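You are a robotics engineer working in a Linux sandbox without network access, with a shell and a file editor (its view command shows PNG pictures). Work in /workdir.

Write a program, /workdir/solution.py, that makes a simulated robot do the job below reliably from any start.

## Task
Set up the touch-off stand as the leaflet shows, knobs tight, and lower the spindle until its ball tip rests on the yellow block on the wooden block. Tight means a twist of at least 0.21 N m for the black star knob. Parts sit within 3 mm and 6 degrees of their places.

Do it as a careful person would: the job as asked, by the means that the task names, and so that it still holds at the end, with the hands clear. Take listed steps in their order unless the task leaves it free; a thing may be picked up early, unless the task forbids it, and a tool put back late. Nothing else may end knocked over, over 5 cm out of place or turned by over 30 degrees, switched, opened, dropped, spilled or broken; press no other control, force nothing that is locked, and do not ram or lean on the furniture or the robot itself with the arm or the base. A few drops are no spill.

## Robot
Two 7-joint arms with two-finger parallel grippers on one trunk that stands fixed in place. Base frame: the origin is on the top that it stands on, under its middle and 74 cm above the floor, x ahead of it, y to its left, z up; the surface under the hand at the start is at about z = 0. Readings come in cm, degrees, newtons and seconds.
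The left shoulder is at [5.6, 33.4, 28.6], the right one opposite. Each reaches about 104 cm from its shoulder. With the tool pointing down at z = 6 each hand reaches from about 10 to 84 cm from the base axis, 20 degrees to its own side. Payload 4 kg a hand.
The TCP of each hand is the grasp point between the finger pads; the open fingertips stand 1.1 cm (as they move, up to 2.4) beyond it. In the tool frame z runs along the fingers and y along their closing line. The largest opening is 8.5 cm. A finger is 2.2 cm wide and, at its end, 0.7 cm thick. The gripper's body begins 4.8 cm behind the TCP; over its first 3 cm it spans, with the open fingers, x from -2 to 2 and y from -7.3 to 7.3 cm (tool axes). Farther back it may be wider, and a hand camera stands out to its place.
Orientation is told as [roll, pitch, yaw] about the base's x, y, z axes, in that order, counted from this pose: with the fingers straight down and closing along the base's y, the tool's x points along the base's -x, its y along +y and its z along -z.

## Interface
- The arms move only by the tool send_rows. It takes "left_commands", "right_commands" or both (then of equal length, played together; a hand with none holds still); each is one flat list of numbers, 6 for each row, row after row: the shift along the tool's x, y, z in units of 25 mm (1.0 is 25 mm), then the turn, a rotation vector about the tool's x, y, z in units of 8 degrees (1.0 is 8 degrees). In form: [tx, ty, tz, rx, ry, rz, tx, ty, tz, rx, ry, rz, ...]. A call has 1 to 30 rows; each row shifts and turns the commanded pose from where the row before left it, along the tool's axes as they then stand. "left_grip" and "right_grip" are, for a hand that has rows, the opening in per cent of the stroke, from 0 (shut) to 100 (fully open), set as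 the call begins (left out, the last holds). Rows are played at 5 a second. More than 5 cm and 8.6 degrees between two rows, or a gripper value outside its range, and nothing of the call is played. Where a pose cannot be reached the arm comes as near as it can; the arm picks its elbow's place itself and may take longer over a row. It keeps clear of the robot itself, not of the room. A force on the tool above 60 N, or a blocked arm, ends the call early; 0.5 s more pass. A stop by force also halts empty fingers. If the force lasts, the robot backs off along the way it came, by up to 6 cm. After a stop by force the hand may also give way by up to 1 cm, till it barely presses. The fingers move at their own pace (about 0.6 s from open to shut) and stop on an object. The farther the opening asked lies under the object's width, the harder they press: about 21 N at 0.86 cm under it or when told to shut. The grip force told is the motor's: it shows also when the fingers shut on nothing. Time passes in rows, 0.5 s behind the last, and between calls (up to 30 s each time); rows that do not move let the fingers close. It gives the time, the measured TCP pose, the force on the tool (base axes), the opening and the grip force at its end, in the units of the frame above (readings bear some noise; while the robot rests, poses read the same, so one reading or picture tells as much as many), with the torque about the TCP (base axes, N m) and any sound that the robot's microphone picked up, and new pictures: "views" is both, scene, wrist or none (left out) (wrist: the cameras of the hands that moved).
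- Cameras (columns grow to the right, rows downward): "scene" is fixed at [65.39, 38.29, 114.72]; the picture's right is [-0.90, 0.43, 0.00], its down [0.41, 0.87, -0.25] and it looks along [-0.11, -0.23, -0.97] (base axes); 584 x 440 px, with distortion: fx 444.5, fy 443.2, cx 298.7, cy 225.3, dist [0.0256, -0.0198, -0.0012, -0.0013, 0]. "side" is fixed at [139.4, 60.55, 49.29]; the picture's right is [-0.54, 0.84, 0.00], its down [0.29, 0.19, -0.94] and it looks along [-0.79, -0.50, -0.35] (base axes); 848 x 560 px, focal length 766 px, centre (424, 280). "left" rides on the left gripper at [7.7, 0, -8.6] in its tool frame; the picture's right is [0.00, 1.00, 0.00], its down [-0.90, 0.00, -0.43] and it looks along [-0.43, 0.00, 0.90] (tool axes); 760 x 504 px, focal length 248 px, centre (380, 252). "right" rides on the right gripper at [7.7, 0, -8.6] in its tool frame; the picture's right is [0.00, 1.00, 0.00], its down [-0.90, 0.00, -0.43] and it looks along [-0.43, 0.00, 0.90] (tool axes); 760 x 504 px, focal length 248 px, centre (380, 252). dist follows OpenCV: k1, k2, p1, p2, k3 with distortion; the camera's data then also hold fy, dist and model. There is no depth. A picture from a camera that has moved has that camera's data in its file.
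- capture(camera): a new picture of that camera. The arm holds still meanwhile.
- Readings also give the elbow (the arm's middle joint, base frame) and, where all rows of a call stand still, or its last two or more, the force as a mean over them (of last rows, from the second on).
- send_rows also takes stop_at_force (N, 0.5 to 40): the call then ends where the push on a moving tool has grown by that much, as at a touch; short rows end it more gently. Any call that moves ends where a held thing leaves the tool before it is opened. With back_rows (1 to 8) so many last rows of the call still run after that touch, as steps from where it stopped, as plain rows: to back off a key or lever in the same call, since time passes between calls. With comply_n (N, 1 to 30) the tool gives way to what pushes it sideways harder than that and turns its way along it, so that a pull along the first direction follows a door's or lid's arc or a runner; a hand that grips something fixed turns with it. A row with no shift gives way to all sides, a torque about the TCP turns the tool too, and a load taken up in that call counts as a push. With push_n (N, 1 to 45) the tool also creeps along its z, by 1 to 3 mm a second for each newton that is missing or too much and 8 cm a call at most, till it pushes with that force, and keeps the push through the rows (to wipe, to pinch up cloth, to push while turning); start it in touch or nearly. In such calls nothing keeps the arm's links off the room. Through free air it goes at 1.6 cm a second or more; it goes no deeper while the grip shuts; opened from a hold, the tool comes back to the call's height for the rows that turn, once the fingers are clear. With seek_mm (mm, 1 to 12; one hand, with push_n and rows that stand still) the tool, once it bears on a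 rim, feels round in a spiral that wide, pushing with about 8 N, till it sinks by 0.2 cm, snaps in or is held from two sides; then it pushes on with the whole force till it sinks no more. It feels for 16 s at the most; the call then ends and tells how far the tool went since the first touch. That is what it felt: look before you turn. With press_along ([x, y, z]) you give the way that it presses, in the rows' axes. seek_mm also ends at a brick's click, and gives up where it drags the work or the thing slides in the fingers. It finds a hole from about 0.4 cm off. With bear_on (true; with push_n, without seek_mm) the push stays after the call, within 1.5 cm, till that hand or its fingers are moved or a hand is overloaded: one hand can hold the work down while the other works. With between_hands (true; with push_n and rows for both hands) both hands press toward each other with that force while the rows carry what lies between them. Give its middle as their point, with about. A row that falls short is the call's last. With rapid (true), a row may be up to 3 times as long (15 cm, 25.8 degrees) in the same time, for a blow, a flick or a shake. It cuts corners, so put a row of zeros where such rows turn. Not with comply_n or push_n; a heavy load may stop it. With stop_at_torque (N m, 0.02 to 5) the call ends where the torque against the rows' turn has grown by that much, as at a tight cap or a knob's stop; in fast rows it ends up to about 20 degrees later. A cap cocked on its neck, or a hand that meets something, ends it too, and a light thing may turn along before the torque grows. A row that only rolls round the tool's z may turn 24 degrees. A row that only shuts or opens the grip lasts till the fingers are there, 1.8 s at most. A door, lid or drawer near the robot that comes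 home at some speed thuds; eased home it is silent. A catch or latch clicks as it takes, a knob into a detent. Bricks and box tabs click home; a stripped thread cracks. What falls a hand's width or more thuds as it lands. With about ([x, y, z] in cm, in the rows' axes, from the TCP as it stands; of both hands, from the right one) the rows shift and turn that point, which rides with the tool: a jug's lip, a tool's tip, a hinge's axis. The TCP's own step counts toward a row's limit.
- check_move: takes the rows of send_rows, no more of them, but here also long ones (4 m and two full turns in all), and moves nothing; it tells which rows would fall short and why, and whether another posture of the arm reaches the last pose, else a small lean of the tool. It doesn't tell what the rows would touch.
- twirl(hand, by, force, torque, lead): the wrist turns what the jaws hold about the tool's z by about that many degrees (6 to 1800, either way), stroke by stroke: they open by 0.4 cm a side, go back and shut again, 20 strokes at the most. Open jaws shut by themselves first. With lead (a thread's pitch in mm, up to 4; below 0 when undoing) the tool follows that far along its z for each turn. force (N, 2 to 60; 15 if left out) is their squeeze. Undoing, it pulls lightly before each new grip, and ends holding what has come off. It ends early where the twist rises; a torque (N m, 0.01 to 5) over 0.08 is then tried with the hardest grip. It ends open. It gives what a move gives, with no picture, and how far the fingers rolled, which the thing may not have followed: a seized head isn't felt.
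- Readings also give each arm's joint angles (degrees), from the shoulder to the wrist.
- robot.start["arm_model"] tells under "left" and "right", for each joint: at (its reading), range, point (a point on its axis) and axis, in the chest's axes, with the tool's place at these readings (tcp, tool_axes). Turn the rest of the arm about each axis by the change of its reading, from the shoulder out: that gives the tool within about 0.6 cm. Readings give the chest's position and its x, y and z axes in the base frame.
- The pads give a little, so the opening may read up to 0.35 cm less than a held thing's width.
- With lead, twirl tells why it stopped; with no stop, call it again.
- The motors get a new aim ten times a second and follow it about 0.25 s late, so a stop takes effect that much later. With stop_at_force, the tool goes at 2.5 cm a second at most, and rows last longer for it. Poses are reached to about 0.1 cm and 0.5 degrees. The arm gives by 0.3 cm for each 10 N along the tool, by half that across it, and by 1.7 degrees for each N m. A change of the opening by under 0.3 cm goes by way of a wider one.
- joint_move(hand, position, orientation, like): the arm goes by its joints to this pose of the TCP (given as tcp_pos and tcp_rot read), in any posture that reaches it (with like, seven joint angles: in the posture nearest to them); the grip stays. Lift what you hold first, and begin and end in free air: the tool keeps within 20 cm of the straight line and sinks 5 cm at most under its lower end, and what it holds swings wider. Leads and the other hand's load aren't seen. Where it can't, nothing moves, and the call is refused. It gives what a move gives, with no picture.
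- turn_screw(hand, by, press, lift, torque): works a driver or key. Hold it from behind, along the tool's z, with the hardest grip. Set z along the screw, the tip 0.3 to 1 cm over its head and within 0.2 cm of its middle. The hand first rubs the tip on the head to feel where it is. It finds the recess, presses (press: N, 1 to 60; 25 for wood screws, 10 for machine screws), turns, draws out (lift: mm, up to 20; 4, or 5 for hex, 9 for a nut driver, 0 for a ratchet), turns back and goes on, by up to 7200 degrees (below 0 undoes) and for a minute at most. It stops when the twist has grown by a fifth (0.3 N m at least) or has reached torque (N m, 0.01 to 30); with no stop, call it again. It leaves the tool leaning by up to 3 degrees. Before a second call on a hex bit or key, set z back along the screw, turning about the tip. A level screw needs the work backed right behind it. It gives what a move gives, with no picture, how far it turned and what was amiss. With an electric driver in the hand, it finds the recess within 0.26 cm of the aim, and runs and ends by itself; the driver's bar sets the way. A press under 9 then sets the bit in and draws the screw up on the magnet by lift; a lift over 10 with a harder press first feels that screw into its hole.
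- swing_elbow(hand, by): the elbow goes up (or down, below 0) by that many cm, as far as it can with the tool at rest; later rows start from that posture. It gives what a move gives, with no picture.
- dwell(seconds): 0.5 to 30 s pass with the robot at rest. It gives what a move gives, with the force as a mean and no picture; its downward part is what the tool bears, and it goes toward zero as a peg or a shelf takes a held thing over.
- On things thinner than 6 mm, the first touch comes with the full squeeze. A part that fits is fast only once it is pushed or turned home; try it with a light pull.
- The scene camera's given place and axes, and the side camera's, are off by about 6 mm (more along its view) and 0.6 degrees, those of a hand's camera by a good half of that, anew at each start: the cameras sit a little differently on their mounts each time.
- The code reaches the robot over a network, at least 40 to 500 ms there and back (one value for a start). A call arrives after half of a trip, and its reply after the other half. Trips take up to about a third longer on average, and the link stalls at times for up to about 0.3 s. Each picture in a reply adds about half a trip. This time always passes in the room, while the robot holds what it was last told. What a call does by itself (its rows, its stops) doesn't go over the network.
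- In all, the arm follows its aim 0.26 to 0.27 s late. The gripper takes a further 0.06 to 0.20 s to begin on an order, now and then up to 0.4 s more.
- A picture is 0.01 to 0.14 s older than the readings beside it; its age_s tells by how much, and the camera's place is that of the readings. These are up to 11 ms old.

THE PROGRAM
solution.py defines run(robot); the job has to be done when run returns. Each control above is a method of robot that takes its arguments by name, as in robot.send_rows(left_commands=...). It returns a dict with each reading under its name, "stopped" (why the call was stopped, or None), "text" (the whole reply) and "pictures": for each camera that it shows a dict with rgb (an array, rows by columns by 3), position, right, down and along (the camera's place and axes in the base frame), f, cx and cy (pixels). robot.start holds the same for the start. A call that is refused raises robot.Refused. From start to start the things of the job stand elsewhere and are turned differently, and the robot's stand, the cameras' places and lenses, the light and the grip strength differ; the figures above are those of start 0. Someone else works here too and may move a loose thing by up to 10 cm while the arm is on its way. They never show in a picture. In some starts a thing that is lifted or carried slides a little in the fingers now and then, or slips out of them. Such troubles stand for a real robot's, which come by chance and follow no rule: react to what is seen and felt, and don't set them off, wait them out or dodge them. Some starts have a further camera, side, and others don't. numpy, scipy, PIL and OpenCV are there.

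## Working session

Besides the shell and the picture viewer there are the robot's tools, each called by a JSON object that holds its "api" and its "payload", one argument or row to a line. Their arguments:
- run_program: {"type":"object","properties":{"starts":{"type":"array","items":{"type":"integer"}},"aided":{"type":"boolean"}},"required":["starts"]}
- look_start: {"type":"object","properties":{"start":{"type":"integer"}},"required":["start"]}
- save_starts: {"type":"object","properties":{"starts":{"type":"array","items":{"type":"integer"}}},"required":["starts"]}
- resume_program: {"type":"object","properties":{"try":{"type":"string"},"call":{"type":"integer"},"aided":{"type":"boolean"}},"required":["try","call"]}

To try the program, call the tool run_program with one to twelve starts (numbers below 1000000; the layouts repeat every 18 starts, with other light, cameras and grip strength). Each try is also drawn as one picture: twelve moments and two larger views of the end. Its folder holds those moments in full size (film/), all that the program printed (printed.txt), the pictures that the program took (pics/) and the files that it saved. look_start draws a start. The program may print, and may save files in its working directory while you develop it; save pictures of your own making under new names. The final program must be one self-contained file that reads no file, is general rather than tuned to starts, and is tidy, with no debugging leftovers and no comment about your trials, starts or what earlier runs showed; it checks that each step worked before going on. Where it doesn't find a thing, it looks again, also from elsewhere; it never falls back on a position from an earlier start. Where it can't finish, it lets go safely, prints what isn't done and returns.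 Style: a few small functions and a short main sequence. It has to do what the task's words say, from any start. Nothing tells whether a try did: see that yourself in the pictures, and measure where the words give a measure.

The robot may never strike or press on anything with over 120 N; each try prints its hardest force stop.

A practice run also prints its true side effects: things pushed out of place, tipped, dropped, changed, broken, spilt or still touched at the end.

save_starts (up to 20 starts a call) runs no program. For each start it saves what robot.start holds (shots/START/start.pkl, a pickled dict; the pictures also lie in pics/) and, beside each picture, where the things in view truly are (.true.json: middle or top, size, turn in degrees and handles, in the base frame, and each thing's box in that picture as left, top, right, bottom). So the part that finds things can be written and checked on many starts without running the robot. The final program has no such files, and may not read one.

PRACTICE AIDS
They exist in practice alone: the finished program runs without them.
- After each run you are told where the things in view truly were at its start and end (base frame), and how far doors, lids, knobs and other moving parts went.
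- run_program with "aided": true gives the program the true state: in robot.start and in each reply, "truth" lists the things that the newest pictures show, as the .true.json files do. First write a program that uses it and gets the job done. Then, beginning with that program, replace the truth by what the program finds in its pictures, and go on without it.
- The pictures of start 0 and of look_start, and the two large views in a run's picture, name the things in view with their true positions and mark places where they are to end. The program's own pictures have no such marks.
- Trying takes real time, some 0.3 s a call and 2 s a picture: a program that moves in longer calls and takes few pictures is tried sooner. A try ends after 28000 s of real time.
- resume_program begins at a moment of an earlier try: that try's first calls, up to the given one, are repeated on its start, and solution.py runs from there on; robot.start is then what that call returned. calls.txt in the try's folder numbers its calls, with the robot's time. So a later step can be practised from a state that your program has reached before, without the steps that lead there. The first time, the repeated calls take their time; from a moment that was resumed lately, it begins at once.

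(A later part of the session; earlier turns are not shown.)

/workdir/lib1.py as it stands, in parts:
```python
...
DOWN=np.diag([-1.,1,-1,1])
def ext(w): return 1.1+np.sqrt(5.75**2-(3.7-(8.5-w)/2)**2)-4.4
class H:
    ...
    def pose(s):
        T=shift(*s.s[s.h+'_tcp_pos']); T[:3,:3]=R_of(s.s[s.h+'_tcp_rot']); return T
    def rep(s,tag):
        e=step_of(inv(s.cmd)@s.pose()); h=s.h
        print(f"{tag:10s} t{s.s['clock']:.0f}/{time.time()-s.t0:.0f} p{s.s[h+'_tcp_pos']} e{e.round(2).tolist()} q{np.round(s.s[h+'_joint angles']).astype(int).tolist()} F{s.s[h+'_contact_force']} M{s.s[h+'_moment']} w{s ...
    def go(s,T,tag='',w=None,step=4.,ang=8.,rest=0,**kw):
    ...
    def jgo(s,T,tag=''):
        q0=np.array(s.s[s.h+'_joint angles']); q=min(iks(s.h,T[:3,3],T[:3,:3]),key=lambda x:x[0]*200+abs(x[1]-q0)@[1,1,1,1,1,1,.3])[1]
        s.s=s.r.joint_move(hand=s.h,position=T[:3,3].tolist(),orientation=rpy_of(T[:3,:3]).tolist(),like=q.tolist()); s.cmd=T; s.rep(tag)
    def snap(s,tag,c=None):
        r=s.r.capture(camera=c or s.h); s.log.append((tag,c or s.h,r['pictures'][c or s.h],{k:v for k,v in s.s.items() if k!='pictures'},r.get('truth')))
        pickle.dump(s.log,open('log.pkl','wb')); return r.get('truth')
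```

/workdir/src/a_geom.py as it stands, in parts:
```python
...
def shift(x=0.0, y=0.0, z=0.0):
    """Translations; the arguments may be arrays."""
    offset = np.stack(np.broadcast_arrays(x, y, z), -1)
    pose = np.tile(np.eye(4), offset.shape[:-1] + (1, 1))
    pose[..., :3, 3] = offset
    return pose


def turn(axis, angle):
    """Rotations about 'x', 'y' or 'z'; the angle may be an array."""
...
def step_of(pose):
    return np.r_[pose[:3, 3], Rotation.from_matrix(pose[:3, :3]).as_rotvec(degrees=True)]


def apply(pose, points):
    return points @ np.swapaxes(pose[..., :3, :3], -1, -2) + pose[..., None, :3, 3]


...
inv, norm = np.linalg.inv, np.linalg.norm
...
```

```bash
cd /workdir; cat lib0.py lib1.py; cat solution.py
```

```text
import numpy as np, pickle
from scipy.spatial.transform import Rotation as Rot
R0=np.diag([-1.,1,-1])
def unit(v): v=np.array(v,float); return v/np.linalg.norm(v)
def R_of(rpy): return Rot.from_euler('xyz',rpy,degrees=True).as_matrix()@R0
def rpy_of(R): return Rot.from_matrix(R@R0).as_euler('xyz',degrees=True)
CAM_P=np.array([7.7,0,-8.6]); CAM_R=np.array([[0,1,0],[-.9022,0,-.4312],[-.4312,0,.9022]]).T
class Bot:
    def __init__(s,robot): s.r=robot; s.s=robot.start; s.log=[]
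    def pose(s,h): return np.array(s.s[h+'_tcp_pos']),R_of(s.s[h+'_tcp_rot'])
    def rows(s,p0,R0_,p,R,step=3.5,ang=7.5):
        rv=Rot.from_matrix(R0_.T@R).as_rotvec()
        n=max(1,int(np.ceil(max(np.linalg.norm(p-p0)/step,np.degrees(np.linalg.norm(rv))/ang))))
        out=[];Rc=R0_
        for i in range(n):
            out.append(list(Rc.T@(p-p0)/n/2.5)+list(np.degrees(rv)/n/8))
            Rc=Rc@Rot.from_rotvec(rv/n).as_matrix()
        return out
    def go(s,h,p,R=None,grip=None,step=3.5,**kw):
        p0,Rc=s.pose(h); R=Rc if R is None else R; p=np.array(p,float)
        rows=s.rows(p0,Rc,p,R,step)
        if grip is not None: kw[h+'_grip']=grip
        for i in range(0,len(rows),30):
            s.s=s.r.send_rows(**{h+'_commands':[float(x) for r in rows[i:i+30] for x in r]},**kw)
            if s.s['stopped']: print('STOP',s.s['stopped']); break
        p1,R1=s.pose(h)
        print(h,'go',p.round(2),'err',(p1-p).round(2),np.degrees(Rot.from_matrix(R1@R.T).as_rotvec()).round(2),'q',s.s[h+'_joint angles'],'F',s.s[h+'_contact_force'],'t',s.s['clock'])
    def jgo(s,h,p,R,like=None):
        kw={} if like is None else {'like':[float(x) for x in like]}
        s.s=s.r.joint_move(hand=h,position=[float(x) for x in p],orientation=[float(x) for x in rpy_of(R)],**kw)
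        p1,R1=s.pose(h)
        print(h,'jgo',np.round(p,2),'err',(p1-p).round(2),np.degrees(Rot.from_matrix(R1@R.T).as_rotvec()).round(2),'q',s.s[h+'_joint angles'],'t',s.s['clock'])
    def snap(s,c,tag=''):
        r=s.r.capture(camera=c)
        s.log.append((tag,c,r['pictures'][c],{k:v for k,v in s.s.items() if k not in('pictures',)},r.get('truth')))
        return r
    def save(s): pickle.dump(s.log,open('log.pkl','wb'))
def cam_pose(eye,along,down):
    z=unit(along); x=unit(np.cross(down,z)); y=np.cross(z,x)
    R=np.array([x,y,z]).T@CAM_R.T
    u,_,v=np.linalg.svd(R); R=u@v
    return np.array(eye)-R@CAM_P,R
def down(yaw): return R_of([0,0,yaw])

UPPER,FORE,HAND=42.08,31.44,30.95
SH={'left':np.array([6,33,28.57]),'right':np.array([6,-33,28.57])}
SG={'left':np.array([-1,1,1,1,1,1,1]),'right':np.array([1,1,-1,1,-1,1,-1])}
LIM=np.radians([175,126,175,145,175,117,175])
def Rz(a):
    a=np.asarray(a,float);c,s,o=np.cos(a),np.sin(a),0*a
    return np.stack([c,-s,o,s,c,o,o,o,o+1],-1).reshape(*a.shape,3,3)
def Ry(a):
    a=np.asarray(a,float);c,s,o=np.cos(a),np.sin(a),0*a
    return np.stack([c,o,s,o,o+1,o,-s,o,c],-1).reshape(*a.shape,3,3)
def zyz(R,s):
    return np.array([np.arctan2(s*R[1,2],s*R[0,2]),s*np.arccos(np.clip(R[2,2],-1,1)),np.arctan2(s*R[2,1],-s*R[2,0])])
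def iks(h,p,R,sw=(0,20,-20,40,-40)):
    w=p-R[:,2]*HAND-SH[h];d=np.linalg.norm(w);c=(d*d-UPPER**2-FORE**2)/(2*UPPER*FORE)
    if abs(c)>1: return []
    t4=np.arccos(c);al=np.arctan2(FORE*np.sin(t4),UPPER+FORE*c);out=[]
    for s in np.radians(sw):
        U=Rz(np.arctan2(w[1],w[0]))@Ry(np.arccos(w[2]/d))@Rz(s)@Ry(-al)
        W=(U@Ry(t4)).T@R@np.diag([-1,-1,1])
        for a in (1,-1):
            for b in (1,-1):
                t=np.r_[zyz(U,a),t4,zyz(W,b)]
                if (abs(t)<LIM-.05).all(): out.append((abs(s),np.degrees(t)*SG[h]))
    return out
def jg(b,h,p,R):
    p=np.array(p,float);q0=np.array(b.s[h+'_joint angles'])
    c=iks(h,p,R)
    if not c: print('no ik',p); return False
    q=min(c,key=lambda x:x[0]*200+abs(x[1]-q0)@[1,1,1,1,1,1,.3])[1]
    try: b.jgo(h,p,R,q); print('   like',q.round(1))
    except Exception as e: print('REFUSED',e); return False
    if b.s['stopped']: print(b.s['stopped'])
    return True
import time,pickle
exec(open('/workdir/src/a_geom.py').read())
from lib0 import iks,rpy_of,R_of
DOWN=np.diag([-1.,1,-1,1])
def ext(w): return 1.1+np.sqrt(5.75**2-(3.7-(8.5-w)/2)**2)-4.4
class H:
    def __init__(s,robot,h,log): s.r,s.h,s.s,s.log=robot,h,robot.start,log; s.cmd=s.pose(); s.t0=time.time()
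    def pose(s):
        T=shift(*s.s[s.h+'_tcp_pos']); T[:3,:3]=R_of(s.s[s.h+'_tcp_rot']); return T
    def rep(s,tag):
        e=step_of(inv(s.cmd)@s.pose()); h=s.h
        print(f"{tag:10s} t{s.s['clock']:.0f}/{time.time()-s.t0:.0f} p{s.s[h+'_tcp_pos']} e{e.round(2).tolist()} q{np.round(s.s[h+'_joint angles']).astype(int).tolist()} F{s.s[h+'_contact_force']} M{s.s[h+'_moment']} w{s.s[h+'_grip_width']}/{s.s[h+'_gripper_force']}",s.s['stopped'] or '',[l for l in s.s['text'].split('\n') if ':' not in l or 'sound' in l or 'heard' in l] or '')
    def go(s,T,tag='',w=None,step=4.,ang=8.,rest=0,**kw):
        st=step_of(inv(s.cmd)@T); n=max(1,int(np.ceil(max(norm(st[:3])/step,norm(st[3:])/ang))))
        P=[s.cmd@motion(st*i/n) for i in range(n+1)]
        rows=[step_of(inv(a)@b)/[2.5,2.5,2.5,8,8,8] for a,b in zip(P,P[1:])]+[np.zeros(6)]*rest
        if w is not None: kw[s.h+'_grip']=w/8.5*100
        s.cmd=T
        for i in range(0,len(rows),30):
            s.s=s.r.send_rows(**{s.h+'_commands':np.ravel(rows[i:i+30]).tolist()},**kw)
            if s.s['stopped']: break
        if tag or s.s['stopped']: s.rep(tag)
        if s.s['stopped']: s.cmd=s.pose()
    def jgo(s,T,tag=''):
        q0=np.array(s.s[s.h+'_joint angles']); q=min(iks(s.h,T[:3,3],T[:3,:3]),key=lambda x:x[0]*200+abs(x[1]-q0)@[1,1,1,1,1,1,.3])[1]
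        s.s=s.r.joint_move(hand=s.h,position=T[:3,3].tolist(),orientation=rpy_of(T[:3,:3]).tolist(),like=q.tolist()); s.cmd=T; s.rep(tag)
    def snap(s,tag,c=None):
        r=s.r.capture(camera=c or s.h); s.log.append((tag,c or s.h,r['pictures'][c or s.h],{k:v for k,v in s.s.items() if k!='pictures'},r.get('truth')))
        pickle.dump(s.log,open('log.pkl','wb')); return r.get('truth')
import sys; sys.path.insert(0,'/workdir')
from lib1 import *
def run(robot):
    log=[]; L=H(robot,'left',log); L.jgo(shift(30,22,50)@DOWN)
    h=H(robot,'right',log); S=shift(59.97,-9.53)
    def tool(x,y,z,yaw,tilt=0): return shift(x,y,z)@turn('z',yaw)@DOWN@turn('y',tilt)
    def up(T,z): T=T.copy(); T[2,3]=z; return T
    def show(tag,key):
        print('   ',[(t['centre'],t['yaw'],t['tilt']) for t in h.snap(tag) if key in t['name']])
    def pick(G,w,key,z=20):
        h.go(up(G,z),w=min(8.5,w+2)); h.go(shift(z=3)@G); h.go(G,'at '+key,step=1,stop_at_force=10); h.snap('open '+key)
        h.go(G,'shut',w=0); show('shut '+key,key); h.go(up(G,z),'lift',rest=2); show('lift '+key,key)
    def put(P,w,key,z=20,hov=2,release=True):
        h.go(up(P,z)); h.go(shift(z=hov)@P,'hover',rest=2); show('hover '+key,key)
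        h.go(shift(z=-.4)@P,'down',step=.3,stop_at_force=6); print('    dz',round(h.pose()[2,3]-P[2,3],2))
        if release: h.go(h.cmd,'open',w=min(8.5,w+1.5)); h.go(up(h.cmd,z)); show('done '+key,key)
    h.go(tool(45,-27,30,-90))
    g=shift(-1.8,0,2.3+ext(5.4))@turn('z',180)@DOWN
    pick(shift(53.65,-32.73)@turn('z',-175.7+180)@g@shift(x=0),5.4,'wooden')
    put(S@shift(z=1.4)@g,5.4,'wooden')
    g=shift(0,0,.8+ext(4))@turn('z',180)@DOWN
    pick(shift(54.2,1.3)@turn('z',-14)@g,4,'yellow'); put(S@shift(z=5)@g,4,'yellow')
    g=shift(0,0,.25+ext(5.4))@turn('z',180)@DOWN
    pick(shift(29.3,-8.9)@turn('z',98)@g,5.4,'bridge',22); put(S@shift(z=11.7)@g,5.4,'bridge',22,3.3)
    g=shift(0,0,1.1+ext(3))@turn('z',180)@DOWN
    pick(shift(65,1.15)@turn('z',-3)@g,3,'knob',22); put(S@shift(-8.8,0,13.3)@g,3,'knob',22,2,False)
    for i in range(3):
        h.s=robot.twirl(hand='right',by=720,lead=1.25,torque=.3,force=20); print(h.s['text'].split('\n')[-3:],[k for k in h.s if 'left' not in k and 'right' not in k]); h.rep('twirl'); h.cmd=h.pose(); show('twirl','knob')
    h.go(up(h.cmd,22),w=5)
    g=shift(0,0,2.35+ext(5.1))@turn('z',180)@DOWN
    h.go(tool(55,-15,22,-150))
    pick(shift(58.6,-24.1)@g,5.1,'bushing',22); put(S@shift(z=11.1)@turn('z',90)@g,5.1,'bushing',22,3)
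    X=shift(68.48,-19.24,1.83)@turn('z',-4)@turn('y',90)@shift(z=-6.4)
    c=apply(X,np.array([[0,0,9.6]]))[0]
    G=shift(c[0],c[1],2.7)@turn('z',-4)@DOWN
    h.go(tool(60,-20,24,-90)); h.go(tool(66,-20,22,-4))
    pick(G,3.7,'spindle',16)
    g=inv(X)@G
    P=[S@shift(z=7.4)@turn('z',a)@g for a in range(0,360,10)]
    P=max(P,key=lambda T:T[:3,2]@[.17,.98,0])
    h.go(up(h.cmd,30)@shift(x=10)); h.jgo(up(P,30),'turned'); show('turned','spindle')
    h.go(shift(z=5)@P,'in',step=1,stop_at_force=8); show('in','spindle')
    h.go(shift(z=-.6)@P,'down',step=.4,stop_at_force=6); print('    dz',round(h.pose()[2,3]-P[2,3],2))
    h.go(h.cmd,'open',w=5.5); h.go(h.cmd@shift(z=-8)); show('done','spindle'); h.go(up(h.cmd,30))
```

View /workdir/start0/pics/000_scene.png

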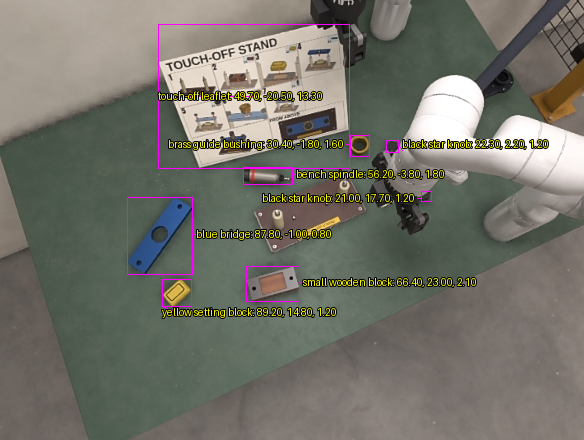

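```bash
cd /workdir; cat runs/004_start3/printed.txt | cut -c1-260 | head -120; ls runs/004_start3 runs/004_start3/*/ | head -80
```

```text
           t2/1 p[29.95, 21.98, 49.97] e[0.05, -0.02, 0.03, -0.2, -0.3, -0.1] q[23, -5, -1, 75, 0, 109, 156] F[-1.1, 0.4, -0.1] M[-0.03, -0.01, -0.01] w8.51/0.1  
at wooden  t11/9 p[51.71, -32.81, 4.34] e[-0.14, -0.07, -0.01, 0.1, -0.1, 0.1] q[155, -46, 145, 104, 38, 42, -26] F[-0.5, -0.1, 0.8] M[0.01, -0.01, -0.01] w7.39/0.1  
shut       t13/14 p[51.73, -32.83, 4.38] e[-0.12, -0.04, -0.05, 0.1, 0.0, 0.1] q[155, -45, 145, 105, 38, 42, -26] F[-0.8, 0.0, 0.9] M[0.09, -0.37, 0.0] w5.41/28.5  
    [([53.7, -32.7, 2.1], -176.0, 0)]
lift       t16/18 p[51.95, -32.68, 20.13] e[0.11, -0.18, -0.13, 0.1, 0.0, 0.1] q[148, -32, 134, 94, 25, 64, -17] F[0.3, 0.1, -0.5] M[-0.02, 0.03, -0.02] w5.41/28.7  
    [([53.9, -32.5, 17.8], -176.0, 0)]
hover      t20/27 p[58.12, -9.45, 7.85] e[-0.05, -0.08, -0.12, 0.1, -0.3, -0.1] q[175, -61, 123, 78, 52, 69, -57] F[-0.6, -0.2, -0.8] M[0.01, 0.07, -0.03] w5.41/28.3  
    [([60.1, -9.4, 5.5], -180.0, 0)]
down       t22/33 p[58.11, -9.48, 5.8] e[-0.06, -0.05, -0.47, 0.1, -0.1, -0.1] q[175, -62, 124, 79, 53, 67, -58] F[0.5, -0.2, -0.2] M[-0.03, -0.11, 0.01] w5.41/29.2 stopped in row 9 (right hand): the force on the tool changed by as much as was asked; the comma
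    dz 0.07
open       t24/35 p[58.11, -9.48, 5.79] e[0.0, 0.0, 0.01, -0.0, 0.0, 0.0] q[175, -62, 124, 79, 53, 67, -58] F[-0.3, -0.4, 0.1] M[0.0, 0.01, -0.01] w6.95/0.0  
    [([60.1, -9.5, 3.5], -180.0, 0)]
at yellow  t30/43 p[56.93, -7.05, 7.16] e[4.67, 7.44, -4.1, -2.37, 0.5, -9.69] q[175, -74, 100, 77, 73, 87, -74] F[-1.8, -0.1, 7.2] M[-0.23, 0.12, -0.03] w5.88/3.3 stopped in row 2 (right hand): the force on the tool changed by as much as was asked; the comman
shut       t32/47 p[57.01, -5.82, 7.79] e[4.45, 6.23, -4.73, -1.01, 1.27, -7.99] q[175, -80, 89, 77, 82, 94, -79] F[0.4, -3.2, 27.5] M[-0.18, 0.01, 0.11] w0.0/21.6  
    [([54.2, 1.3, 1.2], -14.0, 0)]
lift       t33/50 p[56.8, -6.01, 10.75] e[4.29, 6.46, 9.25, -0.97, 0.57, -7.6] q[175, -74, 94, 76, 74, 91, -77] F[-0.6, -0.3, -0.4] M[0.02, -0.01, -0.02] w0.0/21.9  
    [([54.2, 1.3, 1.2], -14.0, 0)]
hover      t36/55 p[63.86, -16.03, 3.71] e[3.89, 6.5, 6.35, -0.73, 1.05, -7.49] q[166, -81, 96, 73, 81, 87, -50] F[-18.0, -4.5, 45.8] M[0.1, -0.06, -0.09] w0.0/21.8  
    [([54.2, 1.3, 1.2], -14.0, 0)]
down       t38/58 p[63.81, -16.01, 3.75] e[3.84, 6.48, 3.91, -0.72, 1.25, -7.69] q[165, -81, 96, 73, 81, 87, -50] F[-2.7, -0.8, 5.3] M[-0.02, 0.0, 0.0] w0.0/21.9 stopped in row 3 (right hand): the force on the tool changed by as much as was asked; the commande
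    dz -4.31
open       t39/59 p[63.91, -16.37, 3.81] e[0.05, 0.37, -0.05, 0.09, 0.1, 0.3] q[165, -81, 96, 73, 81, 87, -50] F[0.6, -4.8, 2.2] M[0.21, 0.01, -0.01] w5.48/0.1  
    [([54.2, 1.3, 1.2], -14.0, 0)]
at bridge  t47/70 p[29.42, -8.92, 4.3] e[-0.04, 0.12, -2.02, 0.3, 0.1, 0.1] q[175, -75, 91, 128, 79, 80, -25] F[-0.8, 0.4, -0.7] M[0.0, 0.01, 0.02] w7.49/0.1  
shut       t49/73 p[29.43, -8.92, 4.3] e[-0.04, 0.13, -2.02, 0.2, 0.1, 0.1] q[175, -75, 91, 128, 79, 80, -25] F[-0.4, -0.4, 0.0] M[-0.02, -0.03, 0.01] w0.01/23.5  
    [([29.3, -8.9, 0.8], 98.0, 0)]
lift       t51/77 p[29.69, -9.1, 23.98] e[-0.25, 0.36, -1.98, 0.2, 0.1, 0.1] q[170, -57, 68, 112, 52, 95, -12] F[0.3, -0.2, -0.1] M[0.01, -0.03, 0.0] w0.01/23.8  
    [([29.3, -8.9, 0.8], 98.0, 0)]
hover      t56/84 p[60.07, -9.68, 19.11] e[0.1, 0.15, -1.83, 0.0, -0.2, 0.0] q[174, -62, 103, 65, 60, 91, -56] F[-0.1, -0.3, 0.0] M[0.01, -0.04, -0.01] w0.01/23.1  
    [([29.3, -8.9, 0.8], 98.0, 0)]
down       t60/89 p[60.17, -9.73, 15.33] e[0.2, 0.2, -1.75, 0.0, -0.2, 0.1] q[173, -65, 104, 68, 61, 88, -57] F[0.5, -0.6, 0.5] M[-0.04, 0.03, 0.04] w0.01/23.4  
    dz 1.35
open       t61/91 p[60.27, -9.77, 15.36] e[0.3, 0.24, -1.78, 0.0, -0.2, 0.0] q[173, -65, 104, 68, 61, 88, -57] F[0.9, -0.3, -0.1] M[-0.03, -0.02, -0.05] w6.93/0.0  
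    [([29.3, -8.9, 0.8], 98.0, 0)]
at knob    t66/99 p[60.37, -9.07, 7.59] e[-4.09, 10.45, -4.12, -0.11, -0.2, -3.0] q[173, -74, 101, 72, 71, 85, -62] F[-0.1, -0.6, 0.0] M[-0.06, -0.03, -0.02] w5.01/0.4 stopped in row 2 (right hand): the force on the tool changed by as much as was asked; the co
shut       t68/102 p[61.44, -7.14, 7.88] e[-3.12, 8.46, -4.41, 0.2, -0.1, -1.9] q[175, -81, 90, 67, 81, 94, -64] F[-9.4, -4.1, 21.1] M[-0.1, 0.22, 0.02] w0.0/18.8  
    [([96.4, 0.3, 1.2], -19.0, 0), ([65.0, 1.2, 1.2], -3.0, 0)]
lift       t70/106 p[61.66, -7.33, 10.35] e[-2.89, 8.64, 11.65, 0.4, -0.01, -1.9] q[175, -76, 93, 66, 76, 92, -62] F[-0.1, 0.0, 0.6] M[-0.02, 0.03, 0.0] w0.0/20.3 stopped in row 3 (right hand): the held thing left the tool; the commanded pose is now the measur
    [([96.4, 0.3, 1.2], -19.0, 0), ([65.0, 1.2, 1.2], -3.0, 0)]
hover      t73/112 p[51.27, -9.6, 18.73] e[0.1, 0.07, 0.04, -0.2, -0.0, 0.3] q[168, -66, 86, 85, 66, 95, -76] F[0.4, -0.8, -0.6] M[0.0, 0.0, 0.03] w0.0/20.1  
    [([96.4, 0.3, 1.2], -19.0, 0), ([65.0, 1.2, 1.2], -3.0, 0)]
down       t76/116 p[51.26, -9.52, 16.58] e[0.09, -0.01, -0.21, -0.2, -0.0, 0.3] q[168, -68, 88, 87, 68, 93, -76] F[-0.2, 0.3, 0.5] M[-0.01, -0.03, 0.01] w0.0/20.4 stopped in row 8 (right hand): the force on the tool changed by as much as was asked; the comman
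    dz -0.19
['fingers rolled: 0.0', 'strokes: 0', 'stopped: the jaws are shut, and hold nothing'] ['stopped', 'text', 'clock', 'chest position', 'chest axes', 'fingers rolled', 'strokes', 'truth', 'pictures']
twirl      t78/118 p[51.26, -9.52, 16.58] e[0.0, 0.0, 0.0, -0.0, 0.0, 0.0] q[168, -68, 88, 87, 68, 93, -76] F[0.9, 0.4, -0.2] M[0.03, 0.01, -0.04] w0.0/20.0 the jaws are shut, and hold nothing 
    [([96.4, 0.3, 1.2], -19.0, 0), ([65.0, 1.2, 1.2], -3.0, 0)]
['fingers rolled: 0.0', 'strokes: 0', 'stopped: the jaws are shut, and hold nothing'] ['stopped', 'text', 'clock', 'chest position', 'chest axes', 'fingers rolled', 'strokes', 'truth', 'pictures']
twirl      t80/122 p[51.26, -9.52, 16.58] e[0.0, 0.0, 0.0, -0.0, 0.0, 0.0] q[168, -68, 88, 87, 68, 93, -76] F[-0.7, 0.4, 0.5] M[-0.04, 0.01, -0.01] w0.0/20.1 the jaws are shut, and hold nothing 
    [([96.4, 0.3, 1.2], -19.0, 0), ([65.0, 1.2, 1.2], -3.0, 0)]
['fingers rolled: 0.0', 'strokes: 0', 'stopped: the jaws are shut, and hold nothing'] ['stopped', 'text', 'clock', 'chest position', 'chest axes', 'fingers rolled', 'strokes', 'truth', 'pictures']
twirl      t82/126 p[51.26, -9.52, 16.58] e[0.0, 0.0, 0.0, -0.0, 0.0, 0.0] q[168, -68, 88, 87, 68, 93, -76] F[-0.7, 0.0, -0.3] M[-0.01, -0.01, 0.0] w0.0/20.2 the jaws are shut, and hold nothing 
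    [([96.4, 0.3, 1.2], -19.0, 0), ([65.0, 1.2, 1.2], -3.0, 0)]
at bushing t90/135 p[58.55, -24.08, 4.42] e[-0.05, -0.02, 0.02, -0.1, -0.1, -0.3] q[152, -78, 96, 89, 78, 84, -59] F[0.2, -0.1, 0.2] M[-0.01, -0.01, -0.02] w7.18/0.1  
shut       t92/139 p[58.56, -24.08, 4.46] e[-0.04, -0.02, -0.02, -0.1, 0.1, -0.3] q[152, -78, 96, 89, 78, 84, -59] F[1.0, 0.5, 0.2] M[-0.03, 0.05, 0.02] w5.07/28.6  
    [([58.6, -24.1, 1.6], -4.0, 0)]
lift       t94/144 p[58.54, -24.11, 22.01] e[-0.06, 0.01, -0.01, 0.0, 0.1, -0.3] q[153, -64, 86, 77, 66, 99, -53] F[0.3, -0.6, -2.9] M[-0.01, 0.03, -0.01] w5.07/28.6  
    [([58.6, -24.1, 19.1], -4.0, 0)]
hover      t99/153 p[59.9, -9.42, 18.79] e[0.11, -0.07, -0.25, 0.0, -0.1, 0.1] q[173, -69, 89, 66, 71, 99, 29] F[0.2, -0.4, -1.3] M[0.0, 0.04, 0.03] w5.07/28.8  
    [([59.9, -9.3, 15.9], 85.0, 0)]
down       t102/159 p[59.89, -9.55, 15.17] e[-0.02, -0.08, -0.03, 0.0, -0.1, 0.1] q[172, -72, 91, 69, 73, 96, 28] F[-0.1, -0.4, -0.3] M[-0.01, 0.04, 0.01] w5.07/28.3  
    dz -0.37
open       t103/160 p[59.9, -9.55, 15.16] e[-0.02, -0.07, -0.02, -0.1, -0.1, -0.2] q[172, -72, 91, 69, 73, 96, 28] F[-0.2, -0.2, -0.8] M[-0.02, 0.03, -0.01] w6.64/0.1  
    [([59.9, -9.5, 6.8], 84.0, 7)]
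at spindle t113/172 p[71.67, -19.42, 2.77] e[0.01, 0.04, -0.07, -0.1, 0.0, -0.2] q[170, -85, 94, 50, 83, 90, 137] F[-0.3, -0.7, 0.9] M[-0.01, 0.01, -0.01] w5.69/0.1  
shut       t115/175 p[71.69, -19.43, 2.88] e[-0.02, 0.03, -0.18, 0.1, -0.1, -0.2] q[170, -85, 94, 50, 83, 90, 137] F[-0.6, 0.4, 2.8] M[0.03, -0.01, -0.03] w3.52/28.7  
    [([68.4, -19.2, 1.8], 86.0, 90)]
lift       t117/179 p[71.48, -19.48, 16.1] e[0.19, -0.03, -0.1, 0.1, -0.2, -0.2] q[173, -74, 92, 41, 79, 101, 142] F[-0.2, 0.4, -3.2] M[-0.01, -0.08, 0.0] w3.52/29.2  
    [([68.2, -19.3, 15.0], 87.0, 89)]
solution.py:41: UserWarning: Gimbal lock detected. Setting third angle to zero since it is not possible to uniquely determine all angles.
  h.go(up(h.cmd,30)@shift(x=10)); h.jgo(up(P,30),'turned'); show('turned','spindle')
Traceback (most recent call last):
  File "solution.py", line 41, in run
    h.go(up(h.cmd,30)@shift(x=10)); h.jgo(up(P,30),'turned'); show('turned','spindle')
                                    ~~~~~^^^^^^^^^^^^^^^^^^^
  File "/workdir/lib1.py", line 26, in jgo
    s.s=s.r.joint_move(hand=s.h,position=T[:3,3].tolist(),orientation=rpy_of(T[:3,:3]).tolist(),like=q.tolist()); s.cmd=T; s.rep(tag)
        ~~~~~~~~~~~~~~^^^^^^^^^^^^^^^^^^^^^^^^^^^^^^^^^^^^^^^^^^^^^^^^^^^^^^^^^^^^^^^^^^^^^^^^^^^^^^^^^^^^^^^^^^
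Refused: it found no way there; nothing moved
runs/004_start3:
calls.txt
film
film.png
log.pkl
pics
printed.txt
solution.py

runs/004_start3/film/:
00_0s.png
01_12s.png
02_18s.png
03_30s.png
04_44s.png
05_60s.png
06_65s.png
07_78s.png
08_90s.png
09_103s.png
10_110s.png
11_119s.png

runs/004_start3/pics/:
000_left.json
000_left.png
000_right.json
000_right.png
000_scene.json
000_scene.png
000_side.json
000_side.png
008_right.json
008_right.png
010_right.json
010_right.png
012_right.json
012_right.png
016_right.json
016_right.png
021_right.json
021_right.png
026_right.json
026_right.png
028_right.json
028_right.png
030_right.json
030_right.png
034_right.json
034_right.png
038_right.json
038_right.png
043_right.json
043_right.png
045_right.json
045_right.png
048_right.json
048_right.png
051_right.json
051_right.png
056_right.json
056_right.png
061_right.json
061_right.png
063_right.json
063_right.png
065_right.json
065_right.png
069_right.json
069_right.png
073_right.json
073_right.png
075_right.json
075_right.png
077_right.json
077_right.png
085_right.json
085_right.png
087_right.json
087_right.png
```

```bash
cd /workdir; python - <<'E'
s=open('lib1.py').read()
s=s.replace("key=lambda x:x[0]*200+abs(x[1]-q0)@[1,1,1,1,1,1,.3])[1]","key=lambda x:x[0]*400+abs(x[1]-q0)@[1,1,1,1,1,1,.3]+2000*(x[1][1]<0 and abs(x[1][0])>100)+300*(abs(x[1][4])>100))[1]")
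s=s.replace("        if s.s['stopped']: s.cmd=s.pose()\n","        if s.s['stopped']: s.cmd=s.pose()\n        elif norm(step_of(inv(s.cmd)@s.pose())[:3])>.8: s.rep('SHORT'); raise SystemExit\n")
open('lib1.py','w').write(s)
E
cat > solution.py <<'E'
import sys; sys.path.insert(0,'/workdir')
from lib1 import *
def run(robot):
    log=[]; L=H(robot,'left',log); L.jgo(shift(30,22,50)@DOWN)
    h=H(robot,'right',log); S=shift(59.97,-9.53)
    def tool(x,y,z,yaw,tilt=0): return shift(x,y,z)@turn('z',yaw)@DOWN@turn('y',tilt)
    def up(T,z): T=T.copy(); T[2,3]=z; return T
    def show(tag,key):
        print('   ',[(t['centre'],t['yaw'],t['tilt']) for t in h.snap(tag) if key in t['name']])
    def fine(T):
        h.go(T,rest=2); e=T@inv(h.pose()); off=e@h.cmd@inv(T); h.go(off@T,'fine',rest=2); return off
    def pick(G,w,key,z=20):
        h.jgo(up(G,z)); h.go(shift(z=3)@G,w=min(8.5,w+2)); h.go(G,'at '+key,step=1,stop_at_force=10)
        h.go(G,'shut',w=0); h.go(up(G,z),'lift',rest=2); show('lift '+key,key)
    def put(P,w,key,z=20,hov=2,release=True):
        h.jgo(up(P,z)); off=fine(shift(z=hov)@P); show('hover '+key,key)
        h.go(off@shift(z=-.4)@P,'down',step=.3,stop_at_force=6); print('    d',(h.pose()[:3,3]-P[:3,3]).round(2))
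        if release: h.go(h.cmd,'open',w=min(8.5,w+1.5)); h.go(up(h.cmd,z)); show('done '+key,key)
    h.jgo(tool(45,-27,30,-90),'start')
    g=shift(-1.8,0,2.3+ext(5.4))@turn('z',180)@DOWN
    pick(shift(53.65,-32.73)@turn('z',-175.7+180)@g@shift(x=0),5.4,'wooden')
    put(S@shift(z=1.4)@g,5.4,'wooden')
    g=shift(0,0,.8+ext(4))@turn('z',180)@DOWN
    pick(shift(54.2,1.3)@turn('z',-14)@g,4,'yellow'); put(S@shift(z=5)@g,4,'yellow')
    g=shift(0,0,.25+ext(5.4))@turn('z',180)@DOWN
    pick(shift(29.3,-8.9)@turn('z',98)@g,5.4,'bridge',22); put(S@shift(z=11.7)@g,5.4,'bridge',22,3.3)
    g=shift(0,0,1.1+ext(3))@turn('z',180)@DOWN
    pick(shift(65,1.15)@turn('z',-3)@g,3,'knob',22); put(S@shift(-8.8,0,13.3)@g,3,'knob',22,2,False)
    for i in range(3):
        h.s=robot.twirl(hand='right',by=720,lead=1.25,torque=.3,force=20); print(h.s['text'].split('\n')[-3:]); h.rep('twirl'); h.cmd=h.pose(); show('twirl','knob')
    h.go(up(h.cmd,22),w=5)
    g=shift(0,0,2.35+ext(5.1))@turn('z',180)@DOWN
    pick(shift(58.6,-24.1)@g,5.1,'bushing',22); put(S@shift(z=11.1)@g,5.1,'bushing',22,3)
    X=shift(68.48,-19.24,1.83)@turn('z',-4)@turn('y',90)@shift(z=-6.4)
    c=apply(X,np.array([[0,0,9.6]]))[0]
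    G=shift(c[0],c[1],2.7)@turn('z',-4)@DOWN@turn('y',30)
    print(G[:3,2])
    pick(G,3.7,'spindle',16)
    g=inv(X)@G
    P=[S@shift(z=7.4)@turn('z',a)@g for a in range(0,360,10)]
    P=max(P,key=lambda T:T[:3,2]@[.17,.98,0])
    h.go(shift(z=14)@h.cmd); h.go(up(P,32),'turned'); show('turned','spindle')
    off=fine(shift(z=7.5)@P)
    h.go(off@shift(z=5)@P,'in',step=1,stop_at_force=8); show('in','spindle')
    h.go(off@shift(z=-.6)@P,'down',step=.4,stop_at_force=6); print('    d',(h.pose()[:3,3]-P[:3,3]).round(2))
    h.go(h.cmd,'open',w=5.5); h.go(h.cmd@shift(z=-8)); show('done','spindle'); h.go(up(h.cmd,30))
E
python - <<'E'
import sys; sys.path.insert(0,'/workdir')
from lib1 import *
G=turn('z',-4)@DOWN@turn('y',30); print(G[:3,2])
E
```

```text
[-0.49878203  0.03487824 -0.8660254 ]
```

```bash
cd /workdir; sed -i "s/@DOWN@turn('y',30)/@DOWN/" solution.py; grep -n "G=shift" solution.py
```

```text
36:    G=shift(c[0],c[1],2.7)@turn('z',-4)@DOWN
```

{"api": "run_program", "payload": {
  "starts": [3],
  "aided": true
}}

```text
start 3: the program ran to its end; ended at 317 s after 83 calls; force stops 0; side effects: to spindle is still touched; picture: runs/006_start3/film.png
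truly, at the start (base frame, cm): small wooden block middle [53.7, -32.7, 2.1], turned -176.0 degrees; yellow setting block middle [54.2, 1.3, 1.2], turned -14.0 degrees; blue bridge middle [29.3, -8.9, 0.8], turned 98.0 degrees; brass guide bushing middle [58.6, -24.1, 1.6], turned -4.0 degrees; bench spindle middle [68.5, -19.2, 1.8], turned 86.0 degrees; black star knob middle [96.4, 0.3, 1.2], turned -19.0 degrees; black star knob middle [65.0, 1.2, 1.2], turned -3.0 degrees; touch-off leaflet middle [58.9, 16.6, 13.3], turned 2.0 degrees
truly, at the end (base frame, cm): small wooden block middle [60.0, -9.5, 3.5], turned 180.0 degrees; yellow setting block middle [60.2, -9.4, 6.5], turned 1.0 degrees; blue bridge middle [60.0, -9.5, 12.6], turned 0.0 degrees; brass guide bushing middle [59.7, -14.8, 3.0], turned -4.0 degrees; bench spindle middle [68.5, -19.1, 26.7], turned 86.0 degrees; black star knob middle [96.4, 0.3, 1.2], turned -19.0 degrees; black star knob middle [51.2, -9.5, 14.6], turned 7.0 degrees; touch-off leaflet middle [58.9, 16.6, 13.3], turned 2.0 degrees
he wrist rose to the torque asked for 
    [([96.4, 0.3, 1.2], -19.0, 0), ([51.2, -9.5, 14.6], 7.0, 0)]
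           t279/297 p[58.59, -24.11, 22.05] e[-0.01, 0.01, -0.05, 0.0, 0.0, -0.1] q[10, 34, 0, 75, 0, 71, -9] F[-0.3, -0.4, 1.0] M[0.02, 0.0, -0.03] w5.04/0.1  
at bushing t282/300 p[58.54, -24.16, 4.39] e[-0.06, 0.06, 0.05, -0.0, -0.1, -0.1] q[10, 47, 0, 87, 0, 46, -9] F[0.0, -0.4, -0.4] M[0.02, -0.02, 0.01] w7.11/0.1  
shut       t284/302 p[58.6, -24.17, 4.42] e[0.0, 0.07, 0.02, 0.1, -0.0, -0.1] q[9, 47, 0, 87, 0, 46, -9] F[-0.3, -0.2, -0.3] M[0.0, 0.01, -0.03] w5.11/29.0  
lift       t286/304 p[58.44, -24.13, 22.02] e[-0.16, 0.03, -0.02, -0.3, -0.1, -0.1] q[10, 34, 0, 75, 0, 71, -10] F[-0.1, 0.6, -0.7] M[-0.01, 0.0, 0.02] w0.0/22.0 stopped in row 7 (right hand): the held thing left the tool; the commanded pose is now the measured one 
    [([59.7, -14.8, 3.0], -4.0, 180)]
           t289/308 p[59.98, -9.53, 22.0] e[0.01, 0.0, 0.0, -0.1, 0.0, -0.1] q[23, 42, 0, 60, 0, 78, -23] F[0.5, 0.5, -0.3] M[0.01, -0.01, -0.01] w0.0/21.3  
fine       t292/311 p[60.05, -9.6, 18.51] e[0.09, 0.05, -0.07, -0.4, 0.0, -0.2] q[23, 44, 0, 64, 0, 72, -23] F[-0.1, 0.0, -0.9] M[0.01, -0.04, 0.01] w0.0/22.1  
    [([59.7, -14.8, 3.0], -4.0, 180)]
down       t295/315 p[60.0, -9.57, 15.15] e[0.04, 0.03, -0.11, -0.4, 0.0, -0.2] q[23, 45, 0, 67, 0, 68, -23] F[0.3, 0.1, 0.4] M[0.01, -0.02, -0.02] w0.0/22.2  
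    d [ 0.03 -0.04 -0.39]
open       t297/316 p[60.0, -9.56, 15.11] e[0.04, 0.02, -0.07, 0.0, 0.2, -0.2] q[23, 45, 0, 68, 0, 67, -23] F[0.4, 0.3, 0.4] M[0.0, 0.01, -0.04] w6.65/0.1  
    [([59.7, -14.8, 3.0], -4.0, 180)]
[ 0.  0. -1.]
           t308/326 p[71.69, -19.4, 16.01] e[-0.01, 0.06, -0.01, -0.1, 0.1, 0.2] q[11, 58, -2, 38, 2, 83, 164] F[0.5, 0.3, -0.4] M[0.0, -0.01, -0.03] w6.58/0.0  
at spindle t312/330 p[71.63, -19.39, 2.75] e[0.05, 0.07, -0.05, -0.1, -0.0, 0.2] q[10, 65, -3, 48, 3, 67, 163] F[0.4, 0.1, 0.7] M[0.03, 0.01, -0.05] w5.73/0.3  
shut       t313/332 p[71.67, -19.36, 2.83] e[0.01, 0.1, -0.13, -0.0, -0.1, -0.0] q[10, 65, -3, 48, 3, 66, 163] F[-0.1, 1.3, 2.6] M[-0.03, -0.05, -0.01] w3.57/28.3  
lift       t315/334 p[71.36, -19.4, 15.97] e[0.32, 0.04, 0.03, -0.0, -0.1, -0.1] q[11, 58, -2, 40, 2, 82, 164] F[-0.5, -0.5, -4.9] M[0.0, -0.06, -0.02] w3.57/28.2  
    [([68.2, -19.2, 14.7], 86.0, 87)]
SHORT      t317/338 p[71.66, -19.31, 27.91] e[0.02, 0.15, 2.09, -0.0, -0.2, -0.1] q[12, 65, -2, 2, 2, 113, 164] F[-0.3, -0.6, -3.5] M[-0.04, -0.09, 0.02] w3.57/28.8
```

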